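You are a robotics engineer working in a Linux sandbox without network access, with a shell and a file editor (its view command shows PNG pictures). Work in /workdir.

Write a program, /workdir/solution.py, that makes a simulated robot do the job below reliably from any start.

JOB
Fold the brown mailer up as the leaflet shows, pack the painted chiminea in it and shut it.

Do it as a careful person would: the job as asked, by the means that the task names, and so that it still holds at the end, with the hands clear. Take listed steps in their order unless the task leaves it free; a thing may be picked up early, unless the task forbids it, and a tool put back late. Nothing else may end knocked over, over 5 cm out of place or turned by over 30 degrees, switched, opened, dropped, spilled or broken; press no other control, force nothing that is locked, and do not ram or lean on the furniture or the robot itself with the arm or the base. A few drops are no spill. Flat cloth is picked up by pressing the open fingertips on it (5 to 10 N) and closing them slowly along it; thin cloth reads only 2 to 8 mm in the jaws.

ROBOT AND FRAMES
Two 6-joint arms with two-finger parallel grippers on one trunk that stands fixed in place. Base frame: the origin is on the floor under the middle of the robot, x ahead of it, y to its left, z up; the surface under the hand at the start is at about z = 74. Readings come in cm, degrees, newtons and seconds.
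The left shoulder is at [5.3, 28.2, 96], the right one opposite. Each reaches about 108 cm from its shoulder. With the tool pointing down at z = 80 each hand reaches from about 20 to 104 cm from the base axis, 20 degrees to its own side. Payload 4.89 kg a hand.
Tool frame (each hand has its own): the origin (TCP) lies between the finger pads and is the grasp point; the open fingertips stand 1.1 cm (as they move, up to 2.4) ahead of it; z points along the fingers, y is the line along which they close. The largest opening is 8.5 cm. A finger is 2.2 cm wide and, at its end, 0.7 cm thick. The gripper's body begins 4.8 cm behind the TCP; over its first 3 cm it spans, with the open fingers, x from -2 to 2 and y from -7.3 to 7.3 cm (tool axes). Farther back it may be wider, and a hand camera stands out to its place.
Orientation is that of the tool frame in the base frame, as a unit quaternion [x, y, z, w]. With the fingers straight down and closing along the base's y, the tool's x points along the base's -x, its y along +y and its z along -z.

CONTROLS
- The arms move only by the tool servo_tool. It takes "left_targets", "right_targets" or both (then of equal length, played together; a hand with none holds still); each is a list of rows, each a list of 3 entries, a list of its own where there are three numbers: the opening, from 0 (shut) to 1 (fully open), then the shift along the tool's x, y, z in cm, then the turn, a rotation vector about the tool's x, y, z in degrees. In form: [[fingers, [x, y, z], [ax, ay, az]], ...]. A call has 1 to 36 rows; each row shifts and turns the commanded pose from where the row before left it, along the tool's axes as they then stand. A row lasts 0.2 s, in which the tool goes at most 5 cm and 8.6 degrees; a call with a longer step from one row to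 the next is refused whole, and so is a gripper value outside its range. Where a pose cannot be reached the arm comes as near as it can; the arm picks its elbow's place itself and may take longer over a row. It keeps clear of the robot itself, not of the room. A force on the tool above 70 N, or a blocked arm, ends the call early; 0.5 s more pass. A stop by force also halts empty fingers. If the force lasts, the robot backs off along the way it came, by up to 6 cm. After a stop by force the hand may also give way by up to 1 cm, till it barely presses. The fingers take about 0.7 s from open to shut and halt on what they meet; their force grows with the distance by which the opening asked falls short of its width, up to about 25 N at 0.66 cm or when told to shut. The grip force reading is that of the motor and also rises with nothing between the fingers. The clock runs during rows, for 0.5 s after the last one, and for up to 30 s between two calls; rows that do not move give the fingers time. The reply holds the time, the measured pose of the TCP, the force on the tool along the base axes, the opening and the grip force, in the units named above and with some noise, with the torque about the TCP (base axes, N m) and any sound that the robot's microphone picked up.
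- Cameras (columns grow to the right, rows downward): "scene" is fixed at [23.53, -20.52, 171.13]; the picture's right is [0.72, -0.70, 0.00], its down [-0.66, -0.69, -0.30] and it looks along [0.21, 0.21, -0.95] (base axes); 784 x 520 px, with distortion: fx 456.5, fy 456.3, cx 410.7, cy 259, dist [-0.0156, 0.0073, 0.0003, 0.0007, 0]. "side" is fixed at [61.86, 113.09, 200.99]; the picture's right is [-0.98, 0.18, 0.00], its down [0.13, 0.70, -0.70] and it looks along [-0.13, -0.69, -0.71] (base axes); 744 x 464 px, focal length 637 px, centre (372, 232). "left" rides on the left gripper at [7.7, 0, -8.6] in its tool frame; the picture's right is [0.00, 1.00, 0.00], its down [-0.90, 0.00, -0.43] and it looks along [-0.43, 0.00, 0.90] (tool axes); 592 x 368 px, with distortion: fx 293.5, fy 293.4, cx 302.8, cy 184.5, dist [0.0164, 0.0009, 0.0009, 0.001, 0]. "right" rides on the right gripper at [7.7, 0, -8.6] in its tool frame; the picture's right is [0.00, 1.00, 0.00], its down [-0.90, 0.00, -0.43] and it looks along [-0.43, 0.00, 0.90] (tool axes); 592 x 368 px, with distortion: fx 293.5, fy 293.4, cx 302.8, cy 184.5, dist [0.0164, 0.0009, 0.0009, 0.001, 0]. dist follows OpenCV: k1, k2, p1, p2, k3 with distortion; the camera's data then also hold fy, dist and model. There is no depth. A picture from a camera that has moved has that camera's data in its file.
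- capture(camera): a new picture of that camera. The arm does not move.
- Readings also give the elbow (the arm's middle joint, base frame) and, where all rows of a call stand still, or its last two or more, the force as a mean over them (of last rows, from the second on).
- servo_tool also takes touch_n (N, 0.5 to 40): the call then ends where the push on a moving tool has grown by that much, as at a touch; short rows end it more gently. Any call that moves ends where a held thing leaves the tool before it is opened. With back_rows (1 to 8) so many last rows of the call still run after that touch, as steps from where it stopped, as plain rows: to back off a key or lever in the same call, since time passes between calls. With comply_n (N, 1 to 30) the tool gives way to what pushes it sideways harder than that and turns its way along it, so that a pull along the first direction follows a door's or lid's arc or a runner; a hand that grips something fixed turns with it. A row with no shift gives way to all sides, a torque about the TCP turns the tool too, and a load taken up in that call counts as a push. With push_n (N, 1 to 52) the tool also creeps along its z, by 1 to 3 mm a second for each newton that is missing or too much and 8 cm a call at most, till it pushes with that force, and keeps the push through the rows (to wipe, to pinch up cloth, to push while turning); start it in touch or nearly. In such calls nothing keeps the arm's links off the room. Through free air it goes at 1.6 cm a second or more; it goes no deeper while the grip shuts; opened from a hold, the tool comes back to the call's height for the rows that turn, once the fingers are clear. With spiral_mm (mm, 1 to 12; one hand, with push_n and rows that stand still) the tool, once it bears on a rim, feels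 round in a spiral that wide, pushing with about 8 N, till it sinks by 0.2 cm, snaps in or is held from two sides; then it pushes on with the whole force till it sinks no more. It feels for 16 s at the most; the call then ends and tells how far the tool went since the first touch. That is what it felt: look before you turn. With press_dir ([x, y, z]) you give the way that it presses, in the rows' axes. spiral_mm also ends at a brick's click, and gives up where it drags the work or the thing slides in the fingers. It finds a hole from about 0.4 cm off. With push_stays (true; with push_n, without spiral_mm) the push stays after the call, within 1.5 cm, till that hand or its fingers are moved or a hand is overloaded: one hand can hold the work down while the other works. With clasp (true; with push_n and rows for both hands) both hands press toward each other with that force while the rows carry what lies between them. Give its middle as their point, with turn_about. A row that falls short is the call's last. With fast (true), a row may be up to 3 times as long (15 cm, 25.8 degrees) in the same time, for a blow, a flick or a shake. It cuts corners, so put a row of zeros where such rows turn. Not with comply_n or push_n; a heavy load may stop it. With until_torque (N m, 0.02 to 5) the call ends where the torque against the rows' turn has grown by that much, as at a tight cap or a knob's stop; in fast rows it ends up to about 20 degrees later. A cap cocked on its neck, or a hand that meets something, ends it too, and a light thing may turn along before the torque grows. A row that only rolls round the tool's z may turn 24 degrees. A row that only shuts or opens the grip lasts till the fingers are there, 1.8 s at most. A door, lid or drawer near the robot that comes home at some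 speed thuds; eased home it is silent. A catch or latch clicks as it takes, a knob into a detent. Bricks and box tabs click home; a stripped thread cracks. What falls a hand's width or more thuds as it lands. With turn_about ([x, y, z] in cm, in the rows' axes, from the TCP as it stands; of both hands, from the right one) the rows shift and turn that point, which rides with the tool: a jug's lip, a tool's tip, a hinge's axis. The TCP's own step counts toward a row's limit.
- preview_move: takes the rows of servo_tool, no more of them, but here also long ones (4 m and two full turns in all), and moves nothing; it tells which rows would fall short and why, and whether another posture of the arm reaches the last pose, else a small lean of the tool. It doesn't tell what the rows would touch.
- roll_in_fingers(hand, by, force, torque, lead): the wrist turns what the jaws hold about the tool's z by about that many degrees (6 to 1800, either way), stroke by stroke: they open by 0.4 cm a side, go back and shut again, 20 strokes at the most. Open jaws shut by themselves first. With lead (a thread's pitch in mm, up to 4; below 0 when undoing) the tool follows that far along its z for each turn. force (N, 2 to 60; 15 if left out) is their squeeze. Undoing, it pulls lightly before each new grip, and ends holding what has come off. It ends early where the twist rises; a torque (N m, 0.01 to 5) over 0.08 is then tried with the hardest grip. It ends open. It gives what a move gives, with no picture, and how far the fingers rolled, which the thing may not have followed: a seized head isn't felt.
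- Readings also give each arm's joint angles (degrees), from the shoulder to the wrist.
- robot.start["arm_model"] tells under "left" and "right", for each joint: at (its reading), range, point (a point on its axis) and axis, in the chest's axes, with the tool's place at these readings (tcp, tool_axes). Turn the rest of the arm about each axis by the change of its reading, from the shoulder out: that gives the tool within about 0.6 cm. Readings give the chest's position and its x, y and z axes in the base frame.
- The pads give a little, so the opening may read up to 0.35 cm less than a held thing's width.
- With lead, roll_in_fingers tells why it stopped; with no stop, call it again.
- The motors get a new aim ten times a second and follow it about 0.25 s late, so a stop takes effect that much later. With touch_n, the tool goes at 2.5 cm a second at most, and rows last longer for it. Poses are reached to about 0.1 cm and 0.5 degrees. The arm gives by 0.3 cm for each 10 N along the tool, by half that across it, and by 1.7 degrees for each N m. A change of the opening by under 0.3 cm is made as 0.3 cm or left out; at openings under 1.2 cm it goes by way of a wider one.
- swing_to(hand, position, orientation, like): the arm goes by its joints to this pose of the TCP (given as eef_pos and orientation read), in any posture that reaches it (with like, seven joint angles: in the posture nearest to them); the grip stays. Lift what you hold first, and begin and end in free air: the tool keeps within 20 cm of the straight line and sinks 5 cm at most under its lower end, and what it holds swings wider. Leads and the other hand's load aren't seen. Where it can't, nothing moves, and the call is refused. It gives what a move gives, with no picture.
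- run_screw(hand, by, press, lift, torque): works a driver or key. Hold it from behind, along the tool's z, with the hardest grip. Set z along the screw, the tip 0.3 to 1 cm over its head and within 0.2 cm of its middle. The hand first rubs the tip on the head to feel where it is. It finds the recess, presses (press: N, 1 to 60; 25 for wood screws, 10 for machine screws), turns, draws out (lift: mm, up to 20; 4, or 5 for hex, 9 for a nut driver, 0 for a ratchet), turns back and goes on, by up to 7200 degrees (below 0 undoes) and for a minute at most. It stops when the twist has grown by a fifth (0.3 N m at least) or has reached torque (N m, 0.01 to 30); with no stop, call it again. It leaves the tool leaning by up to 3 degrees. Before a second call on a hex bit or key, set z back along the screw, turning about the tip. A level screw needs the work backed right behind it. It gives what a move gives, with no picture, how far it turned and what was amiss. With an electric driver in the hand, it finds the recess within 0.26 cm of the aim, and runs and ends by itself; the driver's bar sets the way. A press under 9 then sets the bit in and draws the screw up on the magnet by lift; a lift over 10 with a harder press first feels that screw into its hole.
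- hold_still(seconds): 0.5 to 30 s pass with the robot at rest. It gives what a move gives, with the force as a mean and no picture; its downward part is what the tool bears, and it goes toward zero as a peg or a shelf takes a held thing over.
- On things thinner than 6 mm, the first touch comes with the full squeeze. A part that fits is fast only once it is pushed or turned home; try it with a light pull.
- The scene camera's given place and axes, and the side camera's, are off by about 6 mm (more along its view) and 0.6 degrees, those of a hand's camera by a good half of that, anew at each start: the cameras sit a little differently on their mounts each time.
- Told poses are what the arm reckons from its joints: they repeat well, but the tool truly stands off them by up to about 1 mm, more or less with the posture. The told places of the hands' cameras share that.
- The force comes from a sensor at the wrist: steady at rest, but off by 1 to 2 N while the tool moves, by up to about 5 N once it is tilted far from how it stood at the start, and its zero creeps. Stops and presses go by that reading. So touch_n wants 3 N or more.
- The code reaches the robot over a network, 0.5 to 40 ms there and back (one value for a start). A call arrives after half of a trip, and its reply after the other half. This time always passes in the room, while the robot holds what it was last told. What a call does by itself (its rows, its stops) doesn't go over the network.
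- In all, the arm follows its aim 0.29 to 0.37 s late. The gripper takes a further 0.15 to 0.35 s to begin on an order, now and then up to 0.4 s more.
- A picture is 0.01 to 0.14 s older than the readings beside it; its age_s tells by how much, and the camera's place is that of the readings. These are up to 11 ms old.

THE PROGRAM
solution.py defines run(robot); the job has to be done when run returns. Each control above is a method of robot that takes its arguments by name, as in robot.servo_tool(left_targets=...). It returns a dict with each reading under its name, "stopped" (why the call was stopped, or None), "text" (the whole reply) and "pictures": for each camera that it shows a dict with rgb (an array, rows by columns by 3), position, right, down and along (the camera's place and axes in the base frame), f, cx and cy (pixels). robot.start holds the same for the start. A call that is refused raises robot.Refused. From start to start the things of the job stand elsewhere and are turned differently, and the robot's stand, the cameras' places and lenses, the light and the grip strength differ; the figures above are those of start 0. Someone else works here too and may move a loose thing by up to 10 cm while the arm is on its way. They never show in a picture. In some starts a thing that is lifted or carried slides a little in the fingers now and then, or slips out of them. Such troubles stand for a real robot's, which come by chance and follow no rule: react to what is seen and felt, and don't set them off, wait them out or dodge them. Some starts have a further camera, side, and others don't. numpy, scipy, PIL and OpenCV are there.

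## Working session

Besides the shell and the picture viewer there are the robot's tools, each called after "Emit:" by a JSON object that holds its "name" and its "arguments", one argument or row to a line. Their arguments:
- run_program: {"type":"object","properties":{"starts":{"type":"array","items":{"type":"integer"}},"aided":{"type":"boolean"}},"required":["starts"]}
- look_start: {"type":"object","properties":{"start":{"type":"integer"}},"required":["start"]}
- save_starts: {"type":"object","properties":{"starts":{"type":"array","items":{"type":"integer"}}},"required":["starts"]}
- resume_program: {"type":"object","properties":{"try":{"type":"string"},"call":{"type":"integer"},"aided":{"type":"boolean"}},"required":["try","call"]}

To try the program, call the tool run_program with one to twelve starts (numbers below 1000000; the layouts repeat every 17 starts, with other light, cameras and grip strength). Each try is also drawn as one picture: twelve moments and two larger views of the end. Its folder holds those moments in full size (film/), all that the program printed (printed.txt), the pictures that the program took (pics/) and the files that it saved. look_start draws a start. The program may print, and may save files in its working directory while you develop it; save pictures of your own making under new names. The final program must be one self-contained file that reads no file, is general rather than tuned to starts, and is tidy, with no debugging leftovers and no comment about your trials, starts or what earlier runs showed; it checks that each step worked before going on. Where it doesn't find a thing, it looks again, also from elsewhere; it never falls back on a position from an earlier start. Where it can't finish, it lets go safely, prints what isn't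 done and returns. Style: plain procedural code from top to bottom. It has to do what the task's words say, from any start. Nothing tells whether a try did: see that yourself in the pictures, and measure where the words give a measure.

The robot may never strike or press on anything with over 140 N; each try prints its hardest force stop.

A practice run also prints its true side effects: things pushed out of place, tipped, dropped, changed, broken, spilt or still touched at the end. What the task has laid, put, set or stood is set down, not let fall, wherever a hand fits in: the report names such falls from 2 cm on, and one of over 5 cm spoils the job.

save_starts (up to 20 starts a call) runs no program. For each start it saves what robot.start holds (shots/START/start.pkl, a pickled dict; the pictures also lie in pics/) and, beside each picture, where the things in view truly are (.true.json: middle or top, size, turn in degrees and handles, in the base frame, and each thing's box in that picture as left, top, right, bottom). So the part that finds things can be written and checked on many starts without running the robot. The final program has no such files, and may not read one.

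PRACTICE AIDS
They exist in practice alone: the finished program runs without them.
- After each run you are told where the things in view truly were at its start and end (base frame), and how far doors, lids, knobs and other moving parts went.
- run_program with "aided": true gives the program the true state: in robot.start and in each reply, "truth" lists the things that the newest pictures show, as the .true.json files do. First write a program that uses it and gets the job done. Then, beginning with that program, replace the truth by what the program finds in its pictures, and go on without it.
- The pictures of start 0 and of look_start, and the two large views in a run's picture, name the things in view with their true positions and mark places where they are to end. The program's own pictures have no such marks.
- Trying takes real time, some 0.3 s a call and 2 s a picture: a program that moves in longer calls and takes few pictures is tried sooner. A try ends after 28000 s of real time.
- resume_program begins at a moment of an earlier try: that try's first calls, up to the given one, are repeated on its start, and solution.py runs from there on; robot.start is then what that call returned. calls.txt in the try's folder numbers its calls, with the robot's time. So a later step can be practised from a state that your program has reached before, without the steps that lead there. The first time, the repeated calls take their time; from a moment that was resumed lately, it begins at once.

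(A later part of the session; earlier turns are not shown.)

```bash
cd /workdir; cat dev/lib.py
```

```text
import numpy as np, cv2, pickle, os, sys
from scipy.spatial.transform import Rotation as Rot
np.set_printoptions(precision=2, suppress=True, linewidth=200)
A = lambda *v: np.array(v, float)
S = {}
HANDS = ('left', 'right')
DOWN = np.diag([-1., 1, -1])
def rot(ax, deg): return Rot.from_euler(ax, deg, degrees=True).as_matrix()
def unit(v): return np.asarray(v, float) / np.linalg.norm(v)
def frame(z, y):
    z = unit(z); y = unit(np.asarray(y, float) - z * (z @ y))
    return np.column_stack([np.cross(y, z), y, z])
def meas(h):
    r = S['r']
    return np.array(r[h + '_eef_pos'], float), Rot.from_quat(r[h + '_orientation']).as_matrix()
def sync(h):
    S[h] = (*meas(h), S[h][2] if h in S else S['r'][h + '_grip_width'] / 8.5)
def init(robot):
    S['robot'] = robot; S['r'] = robot.start; S['n'] = 0; S['truth'] = {}
    note(robot.start); S['arm'] = robot.start.get('arm_model')
    for h in HANDS: sync(h)
def note(r):
    for t in r.get('truth', []) or []:
        t = dict(t); t['n'] = S['n']; S['truth'][t['name']] = t
def call(name, **k):
    S['n'] += 1
    r = getattr(S['robot'], name)(**k)
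    note(r)
    ex = [l for l in extra(r) if l.strip()]
    if ex and name != 'capture': print('   #%d' % S['n'], *ex)
    open('log.txt', 'a').write('#%d %s %s\n%s\n' % (S['n'], name, {a: b for a, b in k.items() if 'targets' not in a}, r['text']))
    if 'left_eef_pos' in r: S['r'] = r
    return r
def cap(c): return call('capture', camera=c)['pictures'][c]
def ang(R0, R1): return np.degrees(np.linalg.norm(Rot.from_matrix(R0.T @ R1).as_rotvec()))
def move(left=None, right=None, v=4.0, w=8.0, rest=0, **opt):
    paths = {h: p for h, p in (('left', left), ('right', right)) if p is not None}
    m = max(map(len, paths.values()))
    rows = {h: [] for h in paths}
    cur = {h: S[h] for h in paths}
    for i in range(m):
        nxt = {h: p[min(i, len(p) - 1)] for h, p in paths.items()}
        n = int(max(1, *[np.ceil(max(np.linalg.norm(nxt[h][0] - cur[h][0]) / v, ang(cur[h][1], nxt[h][1]) / w) - 1e-6) for h in paths]))
        for h in paths:
            (p0, R0, g0), (p1, R1, g1) = cur[h], nxt[h]
            rv = Rot.from_matrix(R0.T @ R1).as_rotvec() / n
            Rc = R0
            for k in range(n):
                rows[h].append([float(np.clip(g1, 0, 1)), (Rc.T @ (p1 - p0) / n).tolist(), np.degrees(rv).tolist()])
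                Rc = Rc @ Rot.from_rotvec(rv).as_matrix()
        cur = nxt
    for h in paths: rows[h] += [[rows[h][-1][0], [0, 0, 0], [0, 0, 0]]] * rest
    N = len(next(iter(rows.values())))
    for i in range(0, N, 36):
        r = call('servo_tool', **{h + '_targets': rows[h][i:i + 36] for h in paths}, **opt)
        short = 'out of reach' in r['text']
        if r['stopped'] or short: break
    for h in paths: S[h] = cur[h]
    if r['stopped'] or short or 'push_n' in opt or 'comply_n' in opt:
        for h in paths: sync(h)
    r['bad'] = short or (bool(r['stopped']) and 'as much as was asked' not in r['stopped'])
    return r
def extra(r):
    return [l for l in r['text'].split('\n') if not l.startswith(('time_s', 'left_', 'right_', 'chest', 'truth')) and 'joints allow' not in l and 'stops so far' not in l and 'as much as was asked' not in l]
SHORT = {'front wall': 'F', 'back wall': 'B', 'lid': 'lid', 'tuck flap': 'tuck', 'left front ear': 'LFe', 'right front ear': 'RFe', 'left back ear': 'LBe', 'right back ear': 'RBe',
         'left outer wall': 'Lo', 'left wall top': 'Lt', 'left inner wall': 'Li', 'right outer wall': 'Ro', 'right wall top': 'Rt', 'right inner wall': 'Ri', 'left lid wing': 'Lw', 'right lid wing': 'Rw'}
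def angles():
    T = S['truth']; out = []
    for k, s in SHORT.items():
        t = T.get('brown mailer ' + k)
        if t and abs(t['now']) > 0.9: out.append('%s=%.0f%s' % (s, t['now'], '' if t['n'] == S['n'] else '?'))
    m = T.get('brown mailer')
    if m: out.append('box %s %s t%s%s' % (m['centre'], m['yaw'], m['tilt'], '' if m['n'] == S['n'] else '?'))
    return ' '.join(out)
def show(tag='', hands=HANDS):
    r = S['r']
    print('%d %s t=%.1f' % (S['n'], tag, r['time_s']), *['| %s d%s F%s w%.2f' % (h[0], meas(h)[0] - S[h][0], np.array(r[h + '_contact_force']), r[h + '_grip_width']) for h in hands], '|', angles())
def truebox():
    m = S['truth']['brown mailer']
    S['box'] = (A(m['centre'][0], m['centre'][1], 74.0), rot('z', m['yaw']))
def tipz(g):
    return np.interp(g, (0, .1, .25, .5, .75, 1), (2.38, 2.43, 2.42, 2.24, 1.79, 1.09))
def at(p, R, g=0., off=(0, 0, 0)):
    """pose that puts the point `off` (tool axes, from the middle of the fingertips) at box point p"""
    c, B = S['box']; Rw = B @ R
    return (c + B @ A(*p) - Rw @ (A(*off) + A(0, 0, tipz(g))), Rw, g)
def shifted(h, d, g=None):
    p, R, g0 = S[h]
    return (p + A(*d), R, g0 if g is None else g)
def save(name):
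    d = {k: v for k, v in S.items() if k != 'robot'}
    pickle.dump(d, open('ck_%s.pkl' % name, 'wb')); print('CHECKPOINT', name, 'call', S['n'])
def load(robot, run, name):
    S.update(pickle.load(open('/workdir/runs/%s/ck_%s.pkl' % (run, name), 'rb')))
    S['robot'] = robot; S['r'] = robot.start

def tip(h):
    c, B = S['box']; p, R = meas(h)
    return B.T @ (p + R[:, 2] * tipz(S[h][2]) - c)
def fbox(h): return S['box'][1].T @ np.array(S['r'][h + '_contact_force'])
def show(tag='', hands=HANDS):
    r = S['r']
    f = lambda v, d=2: ','.join('%.*f' % (d, x) for x in v)
    print('%d %s t=%.0f' % (S['n'], tag, r['time_s']), *['| %s (%s) F(%s) w%.2f' % (h[0], f(tip(h)), f(fbox(h), 1), r[h + '_grip_width']) for h in hands], '|', angles())
def press(h, n=15, rest=6):
    return move(**{h: [S[h]]}, rest=rest, push_n=n, push_stays=True, press_dir=list(S[h][1].T @ A(0, 0, -1)))
def bd(*d): return S['box'][1] @ A(*d)
def drag(h, c1, yaw1, n=8, v=1, w=3):
    truebox()
    c0,B0=S['box']; p,R,g=S[h]; B1=rot('z',yaw1); c1=A(*c1,74)
    return move(**{h:[(c1+B1@B0.T@(p-c0),B1@B0.T@R,g)]},v=v,w=w,push_n=n,press_dir=list(R.T@A(0,0,-1)))

def lean(theta, az, roll=0):
    """fingers down, body leaning by theta toward azimuth az (box axes); roll 0: camera on the upper side"""
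    return rot('z', az) @ rot('y', theta) @ DOWN @ rot('z', roll)

def _prism(poly, xw, step=.12):
    P = np.array(poly, float); out = []
    for a, b in zip(P, np.roll(P, -1, 0)):
        for t in np.linspace(0, 1, max(2, int(np.linalg.norm(b - a) / step) + 1)):
            q = a + (b - a) * t
            out += [(x, q[0], q[1]) for x in (-xw, 0, xw)]
    return out
def _link(a, b, r, xw):
    a, b = A(*a), A(*b); d = unit(b - a) * r; n = A(-d[1], d[0])
    return _prism([a - d, a - .7 * d + .7 * n, a + n, b + n, b + .7 * d + .7 * n, b + d, b + .7 * d - .7 * n, b - n, a - n, a - .7 * d - .7 * n], xw, .3)
_G = {}
def grip_points(g):
    """points on the gripper, tool axes, from the middle of the fingertips"""
    if g in _G: return _G[g]
    h = 4.25 * g; T = tipz(g)
    f = _prism([(h, 0), (h + .43, 0), (h + .7, -.35), (h + .7, -4.3), (h, -4.3)], 1.1)
    f += _prism([(h + .7, -.4), (h + 1.3, -1.0), (h + 1.3, -4.3), (h + .7, -4.3)], .75)
    f += _prism([(h + .1, -4.2), (h + 1.5, -4.1), (h + 3.0, -4.8), (h + 3.1, -5.8), (h + .1, -5.8)], 1.3, .3)
    f += _link((h + .8, -5.1), (1.3, -9.2 - T), .6, 1.9)
    e = (np.interp(g, (0, .5, 1), (5.8, 6.4, 6.5)), np.interp(g, (0, .5, 1), (-7.1, -8.3, -9.7)) - T)
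    f += _link((h + 2.6, -5.3), e, .6, 1.2)
    f = np.array(f); f = np.vstack([f, f * A(1, -1, 1)])
    b = _prism([(-2.5, -4.8), (2.5, -4.8), (4.2, -8.5), (-4.2, -8.5)], 2.0, .4)
    b += [(3.8 * np.cos(a), 3.8 * np.sin(a), z) for a in np.linspace(0, 6.28, 24) for z in np.arange(-9.5, -21, -1)]
    b += [(x, y, z) for x in np.linspace(-5.5, -3.3, 3) for y in np.linspace(-1.6, 1.6, 4) for z in np.linspace(-13, -8.3, 5)]
    b += [tuple(A(7.7, 0, -8.6) + a * A(-.43, 0, .9) + c * A(.9, 0, .43) + A(0, y, 0)) for a in np.linspace(-3.6, 0.2, 5) for c in np.linspace(-1.3, 1.3, 4) for y in np.linspace(-1.4, 1.4, 4)]
    _G[g] = np.vstack([f, np.array(b) - A(0, 0, T)])
    return _G[g]
def push_pose(hinge, u0, n0, phi, L, s, r, R, g=0., span=(-99, 99), gap=0., t=.14):
    """tip at radius r and s along the hinge, just touching the outer face of a panel of length L folded by phi from u0 toward n0"""
    u0, n0 = A(*u0), A(*n0); a = np.radians(phi)
    u = u0 * np.cos(a) + n0 * np.sin(a); n = n0 * np.cos(a) - u0 * np.sin(a); e = np.abs(np.cross(u0, n0))
    P = grip_points(g) @ R.T
    m = (P @ u + r <= L) & (P @ e + s >= span[0]) & (P @ e + s <= span[1])
    return at(A(*hinge) + e * s + u * r - n * ((P[m] @ n).max() + t + gap), R, g)
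def push_pose(hinge, u0, n0, phi, L, s, depth, R, g=0., span=(-99, 99), gap=0., t=.14):
    """fingertips `depth` past the free edge and s along the hinge, just touching the outer face of a panel of length L folded by phi from u0 toward n0"""
    u0, n0 = A(*u0), A(*n0); a = np.radians(phi)
    u = u0 * np.cos(a) + n0 * np.sin(a); n = n0 * np.cos(a) - u0 * np.sin(a); e = np.abs(np.cross(u0, n0))
    z = unit((R[:, 2] @ u, R[:, 2] @ n))
    m = unit(A(z[1], -z[0]) + A(0, 1)) if z[1] < 0 else A(0, 1)
    q = A(L, 0) + depth * (z if z[1] < 0 else A(-1, 0))
    P = grip_points(g) @ R.T
    P = P[(P @ e + s >= span[0]) & (P @ e + s <= span[1])]
    Q = np.column_stack([P @ u, P @ n]) + q
    mm = np.where(np.abs(m) < 1e-6, 1e-6, m)
    t0, t1 = (A(0, -t) - Q) / mm, (A(L, t) - Q) / mm
    lo, hi = np.minimum(t0, t1).max(1), np.maximum(t0, t1).min(1)
    q = q + m * (lo[lo <= hi].min() - gap)
    return at(A(*hinge) + e * s + u * q[0] + n * q[1], R, g)

def fk(h, q):
    m = S['arm'][h]; R = np.eye(3); t = np.zeros(3); pts = []; axes = []
    for i in range(7):
        a, p = A(*m['axis'][i]), A(*m['point'][i]) + A(0, 0, 96)
        pts.append(R @ p + t); axes.append(R @ a)
        if i != 2:
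            Q = Rot.from_rotvec(unit(a) * np.radians(q[i] - m['at'][i])).as_matrix()
            t = t + R @ (p - Q @ p); R = R @ Q
    return R @ (A(*m['tcp']) + A(0, 0, 96)) + t, R @ np.array(m['tool_axes']).T, np.array(pts), np.array(axes)
def ik(h, p, R, q):
    q = np.array(q, float)
    for _ in range(60):
        p1, R1, pts, axes = fk(h, q)
        e = np.r_[p - p1, 30 * Rot.from_matrix(R @ R1.T).as_rotvec()]
        if np.linalg.norm(e) < .02: break
        J = np.vstack([np.cross(axes, p1 - pts).T, 30 * axes.T])
        d = J.T @ np.linalg.solve(J @ J.T + .5 * np.eye(6), e)
        q += np.degrees(d * min(1, .3 / np.abs(d).max()))
    return q, np.linalg.norm(e)
def joints(h): return A(*S['r'][h + '_joint angles'])
def solve(h, p, R, q=None):
    q = joints(h) if q is None else q
    p0, R0 = fk(h, q)[:2]
    tilt = Rot.align_vectors([R[:, 2]], [R0[:, 2]])[0]
    for t in (.25, .5, .75, 1):
        q, e = ik(h, p0 + (p - p0) * t, Rot.from_rotvec(tilt.as_rotvec() * t).as_matrix() @ R0, q)
    M = fk(h, q)[1].T @ R
    q[6] -= np.degrees(np.arctan2(M[1, 0], M[0, 0]))
    q, e = ik(h, p, R, q)
    q[6] = (q[6] + 180) % 360 - 180
    return q, e
def way(h, pose, n=6):
    """straight way for the TCP with the wrist turning inside its range"""
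    p0, R0, g0 = S[h]; p1, R1, g1 = pose
    q0 = joints(h); q1 = solve(h, p1, R1)[0]
    return [(p0 + (p1 - p0) * t, fk(h, q0 + (q1 - q0) * t)[1], g1) for t in np.arange(1, n) / n] + [pose]
def go(left=None, right=None, **k):
    return move(**{h: way(h, w) for h, w in (('left', left), ('right', right)) if w is not None}, **k)

def raw(*names):
    T = S['truth']; inv = {v: k for k, v in SHORT.items()}
    return ' '.join('%s=%s' % (n, T['brown mailer ' + inv[n]]['now']) for n in names if 'brown mailer ' + inv[n] in T)
def boxyaw(): B = S['box'][1]; return np.degrees(np.arctan2(B[1, 0], B[0, 0]))
def side_roll(az):
    """+-90: the roll that leaves the camera toward the robot"""
    return 90 if np.sin(np.radians(az + boxyaw())) > 0 else -90
def blade(E, az, th, u, z, g=1.):
    """lower finger's inner tip edge at u outside of edge point E, its heel z above the table"""
    r = side_roll(az); d = A(np.cos(np.radians(az)), np.sin(np.radians(az)))
    return at((*(A(*E) + d * u), z + .43 * np.sin(np.radians(th))), lean(th, az, r), g, (0, np.sign(r) * 4.25 * g, 0))
def lift_off(h, dz=6, g=None):
    move(**{h: [shifted(h, (0, 0, dz), g)]}, rest=2); sync(h)
def hold(h, pt, R, n=6, g=0., off=(0, 0, 0), z=.28):
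    go(**{h: at((*pt, z + 6), R, g, off)})
    move(**{h: [at((*pt, z + .6), R, g, off)]}, v=3, rest=2)
    move(**{h: [at((*pt, z - .5), R, g, off)]}, v=.15, touch_n=3)
    press(h, n)
from scipy.spatial import cKDTree
def cloud(pose):
    p, R, g = pose; g = round(g, 2)
    return (grip_points(g)[::3] + A(0, 0, tipz(g))) @ R.T + p
def gap(a, b): return cKDTree(cloud(a)).query(cloud(b))[0].min()
_move = move
def move(left=None, right=None, **k):
    L, R = left or [S['left']], right or [S['right']]
    for i in range(max(len(L), len(R))):
        a, b = L[min(i, len(L) - 1)], R[min(i, len(R) - 1)]
        if np.linalg.norm(a[0] - b[0]) < 30:
            d = gap(a, b)
            if d < .6: print('   !! hands %.1f apart at waypoint %d of call %d' % (d, i, S['n'] + 1)); break
    return _move(left, right, **k)

def preview(h, path):
    rows = []; p0, R0, g = S[h]
    for p1, R1, g in path:
        rows.append([g, (R0.T @ (p1 - p0)).tolist(), np.degrees(Rot.from_matrix(R0.T @ R1).as_rotvec()).tolist()]); p0, R0 = p1, R1
    return S['robot'].preview_move(**{h + '_targets': rows})
```

```bash
cd /workdir; cat dev/stages.py; cat solution.py
```

```text
from lib import *
def d2(az): return A(np.cos(np.radians(az)), np.sin(np.radians(az)), 0)
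UP = A(0, 0, 1)
def other(h): return 'left' if h == 'right' else 'right'
def transit(h, pose, z=14, **k):
    """up, across and down"""
    p0, R0, g0 = S[h]; p1, R1, g1 = pose; top = max(74 + z, p1[2])
    if p0[2] < top - .5: move(**{h: [(A(p0[0], p0[1], top), R0, g0)]})
    move(**{h: way(h, (A(p1[0], p1[1], top), R1, g1)) + [pose]}, rest=2, **k)
def hold(h, pt, R, n=22, g=0., z=.28, top=14):
    low = (grip_points(g) @ R.T)[:, 2].min()
    transit(h, at((*pt, z - low + .7), R, g), top)
    move(**{h: [at((*pt, z - low - .5), R, g)]}, v=.15, touch_n=3)
    press(h, n)
def lead(p, az, th, roll, g):
    """flat side of the fingers leading against az, their leading tip edge at p"""
    return at(p, lean(th, az, roll), g, (1.1 if roll == 0 else -1.1, 0, 0))
def mean(h): return S['box'][1].T @ np.array(S['r'].get(h + '_mean force', S['r'][h + '_contact_force']))
def pad(p, az, th=3, g=1., roll=None):
    """outer finger's inner tip edge at p"""
    roll = roll or side_roll(az)
    return at(p, lean(th, az, roll), g, (0, np.sign(roll) * 4.25 * g, 0))
def turn_up(h, E, az, L, top=90, n=7, first=33, names=(), ztop=14, roll=None, tries=6, g=1., th=3):
    d = d2(az); E = A(*E, 0); roll = roll or side_roll(az)
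    P = lambda u, z: pad(E + d * u + UP * z, az, th, g, roll)
    here = lambda: tip(h) + lean(th, az, roll) @ A(0, np.sign(roll) * 4.25 * g, 0) - E
    sn = lambda a: np.sin(np.radians(a)); cs = lambda a: np.cos(np.radians(a))
    transit(h, P(.9, .6), ztop); f0 = mean(h)
    move(**{h: [P(.9, -.4)]}, v=.15, touch_n=3)
    z0 = here()[2]
    good = 0
    for k in range(tries):
        u = .55; f = 0; out = 'z0 %.2f' % z0
        move(**{h: [P(.9, z0), P(u, z0 - .08)]})
        for i in range(9):
            u -= np.clip((n - f) / 25, .08, .25)
            move(**{h: [P(u, z0 - .08)]}, rest=3); f = (mean(h) - f0) @ d
            if f > n - 1.2: break
        out += ' u %.2f N%.1f' % (u, f); first = 45 if good else 36
        arc = lambda a: P((L - min(a, 30) / 150) * cs(a) - L + u, z0 + (L - min(a, 30) / 150) * sn(a))
        move(**{h: [arc(a) for a in np.linspace(0, first, first // 5 + 1)[1:]]})
        f = fbox(h) - f0; out += ' -> z%.2f N%.1f Z%.1f %s' % (here()[2], f @ d, f[2], raw(*names))
        good += np.linalg.norm(f) > 2
        if good == 2: print('  ', S['n'], out); break
        move(**{h: [P(u + .3, z0 + L * sn(first)), P(u + 1.2, z0 + L * sn(first)), P(.9, z0 + .3)]}, rest=2); print('  ', S['n'], out, 'free', raw(*names))
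    else: return None
    if not top:
        move(**{h: [P(u + .3, z0 + L * sn(first)), P(u + 1.2, z0 + L * sn(first))]}, rest=2); print('   free', raw(*names)); return u + .25
    move(**{h: [P(L * cs(a) - L + .1, z0 + L * .7) for a in np.linspace(55, top, 6)]}, rest=2); print('  ', S['n'], 'up', here().round(2), (fbox(h) - f0).round(1), raw(*names), boxerr())
    return u + .25
def against(H, az, L, phi, depth, th, roll, g):
    """leading tip edge pushing a panel of length L hinged at H and folded by phi"""
    d = d2(az); a = np.radians(phi); t = np.radians(th)
    u = d * np.cos(a) + UP * np.sin(a); n = d * np.sin(a) - UP * np.cos(a)
    e = A(*H, .14) + u * L + n * .14
    p = e - depth * (u if phi > 90 - th else d * np.sin(t) + UP * np.cos(t))
    return lead(p, az, th, roll, g)
def carry(h, c1, yaw1, via=None, **k):
    """move the gripped box to centre c1, yaw1"""
    c0, B0 = S['box']; p, R, g = S[h]; y0 = boxyaw(); K = A(0, 4.1, 0)
    K0 = c0 + B0 @ K; K1 = A(*c1, 74) + rot('z', yaw1) @ K
    path = []
    def pose(Kw, yaw):
        B = rot('z', yaw); c = Kw - B @ K
        return (c + B @ B0.T @ (p - c0), B @ B0.T @ R, g)
    Kv = K1 if via is None else A(*via, 74)
    path = [pose(Kv, y0)] + [pose(Kv, y) for y in np.linspace(y0, yaw1, int(abs(yaw1 - y0) / 8) + 2)[1:]] + [pose(K1, yaw1)]
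    r = move(**{h: path}, v=2.5, w=7, rest=2, **k)
    S['box'] = (A(*c1, 74), rot('z', yaw1))
    return r
def boxerr():
    m = S['truth']['brown mailer']; c, B = S['box']
    return 'err %s %.0f' % ((B.T @ (A(*m['centre']) - c))[:2].round(1), m['yaw'] - boxyaw())
def park_chim(to, yaw1):
    t = S['truth']['painted chiminea']; c = A(*t['centre'][:2], 74); n = d2(t['yaw'] + 90)
    R = rot('z', t['yaw'] + 90) @ DOWN
    if R[0, 0] > 0: R = R @ rot('z', 180)
    p = c + n * 1.2 + UP * (.35 + 2.4)
    transit('right', (p + UP * 3, R, .7)); move(right=[(p, R, .7)], rest=1)
    move(right=[(p, R, 0.)], rest=4); print('chim grip', S['r']['right_grip_width'])
    turn = (yaw1 - t['yaw'] + 90) % 180 - 90
    q = A(*to, p[2]); R1 = rot('z', turn) @ R
    move(right=[(p + UP * .8, R, 0.), (q + UP * .8, R1, 0.), (q, R1, 0.)], v=3, rest=2)
    move(right=[(q, R1, .7)], rest=3); move(right=[(q + UP * 10, R1, .7)])
def wallpt(X, Y, sgn, phi, r, out=.14):
    """point on the outer face of a wall hinged at Y that lay toward sgn*Y when flat"""
    a = np.radians(phi)
    return A(X, Y + sgn * (r * np.cos(a) + out * np.sin(a)), .14 + r * np.sin(a) - out * np.cos(a))
def shut(p, az, th, roll=None):
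    """shut fingers, the leading corner of their tip at p"""
    roll = roll or side_roll(az)
    return at(p, lean(th, az, roll), 0., (0, -np.sign(roll) * .55, 0))
def pinch_top(h, X, Y, sgn, R, z):
    move(**{h: [at((X, Y + sgn * (.6 - 4.25 * g), z), R, g) for g in (1, 1, .85, .7, .55, .4, .25)] + [at((X, Y, z), R, .25)]}, rest=2)
    move(**{h: [at((X, Y, z), R, 0.)]}, rest=4); show('gripped', [h])
def look(): cap('side'); truebox()
def seat(h, sgn, n=10):
    p, R, g = S[h]
    move(**{h: [(p + bd(0, -.55 * sgn, -.83) * 2, R, g)]}, v=.15, touch_n=n); show('seat', [h])
def front_wall():
    truebox()
    h = 'right' if boxyaw() > -115 else 'left'; o = other(h); s = 1 if h == 'right' else -1; X = 3 * s
    hold(o, (-1.5 * s, .5), lean(50, 90, side_roll(90)), 26)
    turn_up(h, (X, -10.24), -90, 5.11, names=['F'])
    R = lean(0, -90, side_roll(-90))
    pinch_top(h, X, -5.13, -1, R, 1.5)
    lift_off(o, 14)
    return h
def lid_up():
    look(); X = -2
    hold('right', (2.5, 12.3), lean(50, -90, side_roll(-90)), 26)
    turn_up('left', (X, 24.6), 90, 4.41, names=['B', 'lid', 'tuck'])
    R = lean(0, 90, side_roll(90))
    pinch_top('left', X, 20.19, 1, R, 1.9)
    lift_off('right', 8); hold('right', (16, 0), lean(35, 0, 0), 26); show('flap', ['right'])
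    save('tuck')
def lid_over(X=-2):
    R = lean(0, 90, side_roll(90))
    G = lambda phi, g=0.: at(wallpt(X, 5.13, 1, phi, np.interp(phi, (0, 20), (15.06, 14.85)), 0) + A(0, 0, 1.8), R, g)
    move(left=[G(phi) for phi in np.arange(5, 101, 5)]); show('lid', ['left'])
    move(left=[G(phi) for phi in np.arange(90, 54, -10)] + [G(55, .6)] * 5 + [at((X, 15, 19), R, .6), at((X, 20, 19), R, 0.)], rest=2); show('free', ['left'])
    X = 2; path = [shut(wallpt(X, 5.13, 1, phi, r), 90, th) for phi, r, th in
        ((40, 14, 25), (50, 14, 25), (60, 13.5, 25), (70, 13, 25), (80, 12, 25), (90, 11, 25), (100, 9, 25), (110, 6.5, 22), (120, 4.6, 18), (130, 4.6, 15), (142, 4.6, 12))]
    move(left=[shut((X, 21.5, 16), 90, 20), shut((X, 20.5, 9.5), 90, 20)] + path[:5]); show('80', ['left'])
    move(left=path[5:9]); show('120', ['left'])
    move(left=path[9:], rest=2); show('138', ['left']); seat('left', 1)
    move(left=path[-2:7:-1] + [shut((X, 11, 5), 90, 10), shut((X, 13, 20), 90, 3)], v=2.5); show('free', ['left'])
    lift_off('right', 14)
def front_over(h='left'):
    look(); o = other(h); s = 1 if o == 'right' else -1; X = 3 * s
    hold(o, (16 * s, 0), lean(35, 90 - 90 * s, 0), 26)
    path = [shut((X, -9.4, 1.6), -90, 5), shut((X, -7.6, 2.9), -90, 5)] + [shut(wallpt(X, -5.13, -1, phi, 4.5), -90, 12) for phi in (90, 100, 110, 120, 130, 142)]
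    transit(h, path[0], 10)
    move(**{h: path}, rest=2); show('front over', [h]); seat(h, -1)
    move(**{h: path[-2:1:-1] + [shut((X, -6.5, 4.2), -90, 12), shut((X, -6.5, 9), -90, 3)]}); show('free', [h])
    lift_off(o, 14)
def grip_wall(h, X=2.6, top=14):
    R = lean(0, -90, side_roll(-90))
    transit(h, at((X, -6.3, 1.2), R, .8), top)
    move(**{h: [at((X, -6.3, .7), R, .8), at((X, -5.9, .7), R, .6), at((X, -5.5, .7), R, .4), at((X, -5.13, .7), R, .2), at((X, -5.13, .7), R, 0.)]}, rest=5)
def let_go(h):
    move(**{h: [shifted(h, (0, 0, 0), .7)]}, rest=3); lift_off(h, 9)
def sd(a): return np.sin(np.radians(a))
def cd(a): return np.cos(np.radians(a))
def ear_path(s, t, top=172, r=3.6, z=1.0):
    """s: right/left, t: back/front"""
    az = 90 - 90 * s; R = lean(45, az, side_roll(az)); out = []
    for e in [-15] + list(np.linspace(0, top, 13)):
        k = .14 + 1.1 * abs(cd(e)) + .45 * max(sd(e), 0) + (.9 if e < 0 else 0)
        out.append(at((s * (7.97 + r * cd(e) + k * sd(e)), t * (5.13 - r * sd(e) + k * cd(e)), z), R, 0.))
    return out
def floor_pose(s): return (-1.5 * s, -1.3), lean(25, 90 + 90 * s, 180)
def ears(s, top=172):
    h = 'right' if s > 0 else 'left'; n = 'R' if s > 0 else 'L'
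    for t in (-1, 1):
        path = ear_path(s, t, top); p0 = path[0]; out = lambda p, *d: (p[0] + bd(*d), p[1], 0.)
        if t < 0: transit(h, out(p0, 3 * s, 0, 2), 12)
        else: move(**{h: [out(p0, 8 * s, -8, 8), out(p0, 8 * s, 0, 6), out(p0, 3 * s, 0, 1)]})
        move(**{h: path}, rest=2); show('ear', [h])
        move(**{h: [out(path[-1], 0, -t * 1.2, 2), out(path[-1], 2 * s, -t * 2, 7.5)]}, rest=2); show('free', [h])
def inner(s, X, z, w, th):
    """inner finger's pad edge at X, z"""
    az = 90 - 90 * s; roll = side_roll(az)
    return at((s * X, 0, z), lean(th, az, roll), w / 8.5, (0, -np.sign(roll) * w / 2, 0))
def roll_path(s, w=4.8):
    up = [inner(s, 8.33 + R * cd(a) + 1.25, max(.3, .14 + R * sd(a) - 1.5), w, th) for R, a, th in ((11.6, 9, 0), (10.9, 9, 0), (10.4, 17, 0), (10, 25, 0), (9.8, 35, 0), (9.8, 45, 0), (9.8, 55, 2), (9.9, 65, 4))]
    over = [inner(s, X, z, w, th) for X, z, th in ((11.5, 7.9, 6), (9.5, 8.2, 8), (7.5, 8.4, 10), (6.0, 8.1, 10), (4.9, 7.2, 10), (4.3, 6.3, 10), (4.0, 5.45, 10))]
    down = []
    for a in np.linspace(10, 84, 13):
        X = 7.65 - 3.65 * cd(a) - .14 * sd(a); z = 5.24 - 3.65 * sd(a) + .14 * cd(a)
        down.append(inner(s, X, z, np.interp(a, (10, 40), (8.75, 8.5)) - X, np.interp(a, (20, 60), (10, 0))))
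    return up, over, down
def ski(s):
    h = 'right' if s > 0 else 'left'; n = 'R' if s > 0 else 'L'; names = [n + 'o', n + 't', n + 'i']
    turn_up(h, (19.35 * s, 0), 90 - 90 * s, 5.5, top=0, names=names, g=.75, th=4, ztop=10)
def seat(h, sgn, n=30):
    p, R, g = S[h]
    move(**{h: [(p + bd(0, -.35 * sgn, -.94) * 3.2, R, g)]}, v=.15, touch_n=n); show('seat', [h])
def seat(h, sgn, n=35):
    p, R, g = S[h]
    move(**{h: [S[h]]}, rest=12, push_n=n, press_dir=list(R.T @ bd(0, -.35 * sgn, -.94))); show('seat', [h])
def flatten(h, X, sgn, secs=12, r=4.5):
    az = 90 * sgn; out = ''; n = 'B' if sgn > 0 else 'F'
    for phi in range(146, 200, 5):
        q = move(**{h: [shut(wallpt(X, 5.13 * sgn, sgn, phi, r), az, 12)]}, rest=2); f = np.linalg.norm(fbox(h))
        out += ' z%.2f %.0fN %s' % (tip(h)[2], f, raw(n))
        if q['stopped'] or f > 42 or (tip(h)[2] < 1.75 and f > 15): break
    print(S['n'], out, boxerr()); call('hold_still', seconds=secs)
def lid_up():
    look(); X = -2
    hold('right', (2.5, 12.3), lean(50, -90, side_roll(-90)), 26)
    turn_up('left', (X, 24.6), 90, 4.41, names=['B', 'lid', 'tuck'])
    R = lean(0, 90, side_roll(90))
    pinch_top('left', X, 20.19, 1, R, 1.9)
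    lift_off('right', 8); hold('right', (16, 0), lean(35, 0, 0), 26); show('flap', ['right'])
    save('tuck')
def lid_over(X=-2):
    R = lean(0, 90, side_roll(90))
    G = lambda phi, g=0.: at(wallpt(X, 5.13, 1, phi, np.interp(phi, (0, 20), (15.06, 14.85)), 0) + A(0, 0, 1.8), R, g)
    move(left=[G(phi) for phi in np.arange(5, 101, 5)])
    move(left=[G(phi) for phi in np.arange(90, 54, -10)] + [G(55, .6)] * 5 + [at((X, 15, 19), R, .6), at((X, 20, 19), R, 0.)], rest=2)
    X = 5; path = [shut(wallpt(X, 5.13, 1, phi, r), 90, th) for phi, r, th in
        ((40, 14, 25), (50, 14, 25), (60, 13.5, 25), (70, 13, 25), (80, 12, 25), (90, 11, 25), (100, 9, 25), (110, 6.5, 22), (120, 4.6, 18), (130, 4.5, 15), (138, 4.5, 12))]
    move(left=[shut((X, 21.5, 16), 90, 20), shut((X, 20.5, 9.5), 90, 20)] + path); show('138', ['left'])
    flatten('left', X, 1); show('flat', ['left'])
    move(left=path[-1:7:-1] + [shut((X, 8, 4.5), 90, 15), shut((X, 11, 5), 90, 10), shut((X, 13, 20), 90, 3)], v=2.5); show('free', ['left'])
    lift_off('right', 14)
def front_over(h='right'):
    look(); o = other(h); s = 1 if o == 'right' else -1; X = 3 * s
    hold(o, (10.5 * s, 2), lean(45, 90 - 90 * s, 0), 26)
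    path = [shut((X, -10.4, 1.2), -90, 5), shut((X, -9.4, 1.6), -90, 5), shut((X, -7.6, 2.9), -90, 5)] + [shut(wallpt(X, -5.13, -1, phi, 4.5), -90, 12) for phi in (90, 100, 110, 120, 130, 138)]
    transit(h, path[0], 10)
    move(**{h: path}, rest=2); show('front over', [h]); flatten(h, X, -1)
    move(**{h: path[:2:-1] + [shut((X, -6.5, 4.2), -90, 12), shut((X, -6.5, 9), -90, 3)]}); show('free', [h])
    lift_off(o, 14)
def flatten(h, X, sgn, th, secs=10, r=4.5):
    az = 90 * sgn; out = ''; n = 'B' if sgn > 0 else 'F'
    for phi in range(150, 200, 6):
        q = move(**{h: [shut(wallpt(X, 5.13 * sgn, sgn, phi, r), az, th)]}, rest=2); f = np.linalg.norm(fbox(h))
        z = tip(h)[2] + .55 * sd(th)
        out += ' z%.2f %.0fN %s' % (z, f, raw(n))
        if q['stopped'] or f > 42 or (z < 1.9 and f > 12): break
    print(S['n'], out, boxerr()); call('hold_still', seconds=secs)
def front_wall():
    truebox()
    h = 'right' if boxyaw() > -115 else 'left'; o = other(h); s = 1 if h == 'right' else -1; X = 3 * s
    hold(o, (-1.5 * s, .7), lean(50, 90, side_roll(90)), 26)
    turn_up(h, (X, -10.24), -90, 5.11, top=75, names=['F'])
    path = [shut((X, -10.4, 1.2), -90, 5), shut((X, -9.4, 1.6), -90, 5), shut((X, -7.6, 2.9), -90, 10)] + [shut(wallpt(X, -5.13, -1, phi, 4.5), -90, 18) for phi in (90, 100, 110, 120, 130, 140)]
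    move(**{h: [pad((X, -10.2, 4), -90), pad((X, -10.2, 7), -90), shut((X, -10.4, 7), -90, 5)]}, rest=3)
    move(**{h: path}); flatten(h, X, -1, 18)
    move(**{h: path[:2:-1] + [shut((X, -6.5, 4.2), -90, 12), shut((X, -6.5, 7), -90, 3)]}); show('free', [h])
    R = lean(0, -90, side_roll(-90))
    move(**{h: [at((X, -5.4, 7), R, .4)] * 3 + [at((X, -5.4, 1.6), R, .4), at((X, -5.13, 1.6), R, 0.)]}, rest=4); show('gripped', [h])
    lift_off(o, 14)
    return h
def let_go(h):
    move(**{h: [shifted(h, (0, 0, 0), .4)]}, rest=3); lift_off(h, 9)
def grip_wall(h, X=2.6, top=14):
    R = lean(0, -90, side_roll(-90))
    transit(h, at((X, -5.13, 7), R, .4), top)
    move(**{h: [at((X, -5.13, 1.6), R, .4), at((X, -5.13, 1.6), R, 0.)]}, rest=4)
def lid_up():
    look(); X = -2
    hold('right', (2.5, 12.3), lean(50, -90, side_roll(-90)), 26)
    turn_up('left', (X, 24.6), 90, 4.41, names=['B', 'lid', 'tuck'])
    R = lean(0, 90, side_roll(90))
    pinch_top('left', X, 20.19, 1, R, 1.9)
    lift_off('right', 8)
    save('tuck')
def lid_over(X=-2):
    hold('right', (0, -1.0), lean(20, -90, 180), 26); show('floor', ['right'])
    R = lean(0, 90, side_roll(90))
    G = lambda phi, g=0.: at(wallpt(X, 5.13, 1, phi, np.interp(phi, (0, 20), (15.06, 14.85)), 0) + A(0, 0, 1.8), R, g)
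    move(left=[G(phi) for phi in np.arange(5, 91, 5)]); show('up', ['left']); call('hold_still', seconds=5)
    move(left=[G(phi) for phi in np.arange(80, 54, -10)] + [G(55, .6)] * 5 + [at((X, 15, 19), R, .6), at((X, 20, 19), R, 0.)], rest=2); show('free', ['left'])
    X = 0; path = [shut(wallpt(X, 5.13, 1, phi, r), 90, th) for phi, r, th in
        ((40, 14, 25), (50, 14, 25), (60, 13, 28), (70, 11, 32), (80, 8, 38), (90, 5, 42), (100, 4.5, 42), (110, 4.5, 42), (120, 4.5, 42), (130, 4.5, 42), (140, 4.5, 42))]
    move(left=[shut((X, 21.5, 16), 90, 20), shut((X, 20.5, 9.5), 90, 20)] + path[:6]); show('90', ['left'])
    move(left=path[6:]); show('140', ['left'])
    flatten('left', X, 1, 42); show('flat', ['left']); cap('side')
    move(left=path[-1:4:-1] + [shut((X, 9, 5), 90, 42), shut((X, 14, 7), 90, 35), shut((X, 19, 12), 90, 15), shut((X, 19, 22), 90, 3)], v=2.5); show('free', ['left'])
    lift_off('right', 14)
def tilt(bx, by, ydir):
    """fingers down, the body bx, by (degrees) to the right and back; closing along ydir"""
    return frame(-A(np.tan(np.radians(bx)), np.tan(np.radians(by)), 1), ydir)
def lid_over(X=-2):
    hold('right', (12.7, -2.0), tilt(0, -20, (-1, 0, 0)), 26); show('stop', ['right'])
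    R = lean(0, 90, side_roll(90))
    G = lambda phi, g=0.: at(wallpt(X, 5.13, 1, phi, np.interp(phi, (0, 20), (15.06, 14.85)), 0) + A(0, 0, 1.8), R, g)
    move(left=[G(phi) for phi in np.arange(5, 126, 5)]); show('up', ['left']); call('hold_still', seconds=8)
    move(left=[G(phi) for phi in np.arange(115, 74, -10)] + [G(75, .5)] * 4 + [at((X, 9, 21), R, .5), at((X, 18, 21), R, 0.)], rest=2); show('free', ['left'])
    X = 3; path = [shut(wallpt(X, 5.13, 1, phi, 4.5), 90, th) for phi, th in ((60, 40), (75, 40), (90, 38), (100, 33), (110, 27), (120, 22), (130, 18), (140, 18))]
    move(left=[shut((X, 18, 16), 90, 20), shut((X, 13, 7), 90, 35)] + path[:3]); show('90', ['left'])
    move(left=path[3:]); show('140', ['left'])
    flatten('left', X, 1, 18); show('flat', ['left']); cap('side')
    move(left=path[-1:1:-1] + [shut((X, 12, 6), 90, 35), shut((X, 19, 12), 90, 15), shut((X, 19, 22), 90, 3)], v=2.5); show('free', ['left'])
    move(right=[shifted('right', bd(3, -3, 14))]); sync('right')
def ear_path(s, t, top=172, r=3.6, z=1.0):
    """s: right/left, t: back/front"""
    az = 90 - 90 * s; R = lean(45, az, side_roll(az)); out = []
    for e in [-60] + list(np.linspace(-45, top, 16)):
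        k = .14 + 1.1 * abs(cd(e)) + .45 * max(sd(e), 0) + (.6 if e < -50 else 0)
        out.append(at((s * (7.97 + r * cd(e) + k * sd(e)), t * (5.13 - r * sd(e) + k * cd(e)), z), R, 0.))
    return out
def ear_path(s, t, top=168, r=3.6, z=1.0):
    """s: right/left, t: back/front"""
    az = 90 - 90 * s; roll = side_roll(az); R = lean(48, az, roll)
    out = [at((s * 15, t * 11.5, z + 1.5), R, 0.), at((s * 10.9, t * 11.5, z), R, 0.), at((s * 10.9, t * 7.5, z), R, 0.)]
    for e in np.linspace(0, top, 13):
        k = 1.1 * abs(cd(e)) + .45 * sd(e) + .05
        R = lean(48, az - (s * np.interp(e, (110, 168), (0, 12)) if t > 0 else 0), roll)
        out.append(at((s * (7.97 + r * cd(e) + k * sd(e)), t * (5.13 - r * sd(e) + k * cd(e)), z), R, 0.))
    return out
def ears(s, top=168, secs=2):
    h = 'right' if s > 0 else 'left'; n = 'R' if s > 0 else 'L'
    for t in (-1, 1):
        path = ear_path(s, t, top); p0 = path[0]; out = lambda p, *d: (p[0] + bd(*d), p[1], 0.)
        if t < 0: transit(h, p0, 12)
        else: move(**{h: [out(p0, 0, -10, 5), p0]})
        move(**{h: path}, rest=2); show('ear', [h]); call('hold_still', seconds=secs)
        move(**{h: [out(path[-1], 0, -t * 1.2, 2), out(path[-1], 2 * s, -t * 2, 7.5)]}, rest=2); show('free', [h])
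def ski(s):
    h = 'right' if s > 0 else 'left'; n = 'R' if s > 0 else 'L'; names = [n + 'o', n + 't', n + 'i']; az = 90 - 90 * s
    turn_up(h, (19.35 * s, 0), az, 5.5, top=80, names=names, g=.75, th=4, ztop=10)
    move(**{h: [pad((s * 20, 0, 4), az, 4, .75), pad((s * 26, 0, 7), az, 4, .75)]}, rest=2)
def astride(s, Y, z, th, w):
    return at((s * 7.99, Y, z), tilt(0, -th, (-1, 0, 0)), w / 8.5)
import sys; sys.path.insert(0,'/workdir/dev')
from stages import *
def run(robot):
    load(robot,'048_start16','e')
    s=1;h='right'
    move(right=[astride(s,0,1.9,0,1.3),astride(s,1.5,2.3,25,1.3),astride(s,3,2.7,50,1.3)],v=1,w=5,rest=2); show('lean',[h]); cap('left')
    for z in np.arange(2.3,-.5,-.25):
        r=move(right=[astride(s,3,z,50,1.3)],rest=2); print('%.1f'%z,tip(h),fbox(h),raw('Ro','Rt','Ri'),S['r']['right_grip_width'])
        if r['stopped'] or fbox(h)[2]>42: break
    cap('right'); cap('scene')
    move(right=[astride(s,3,2.7,50,4)],rest=3); show('open',[h]); cap('right'); save('f')
```

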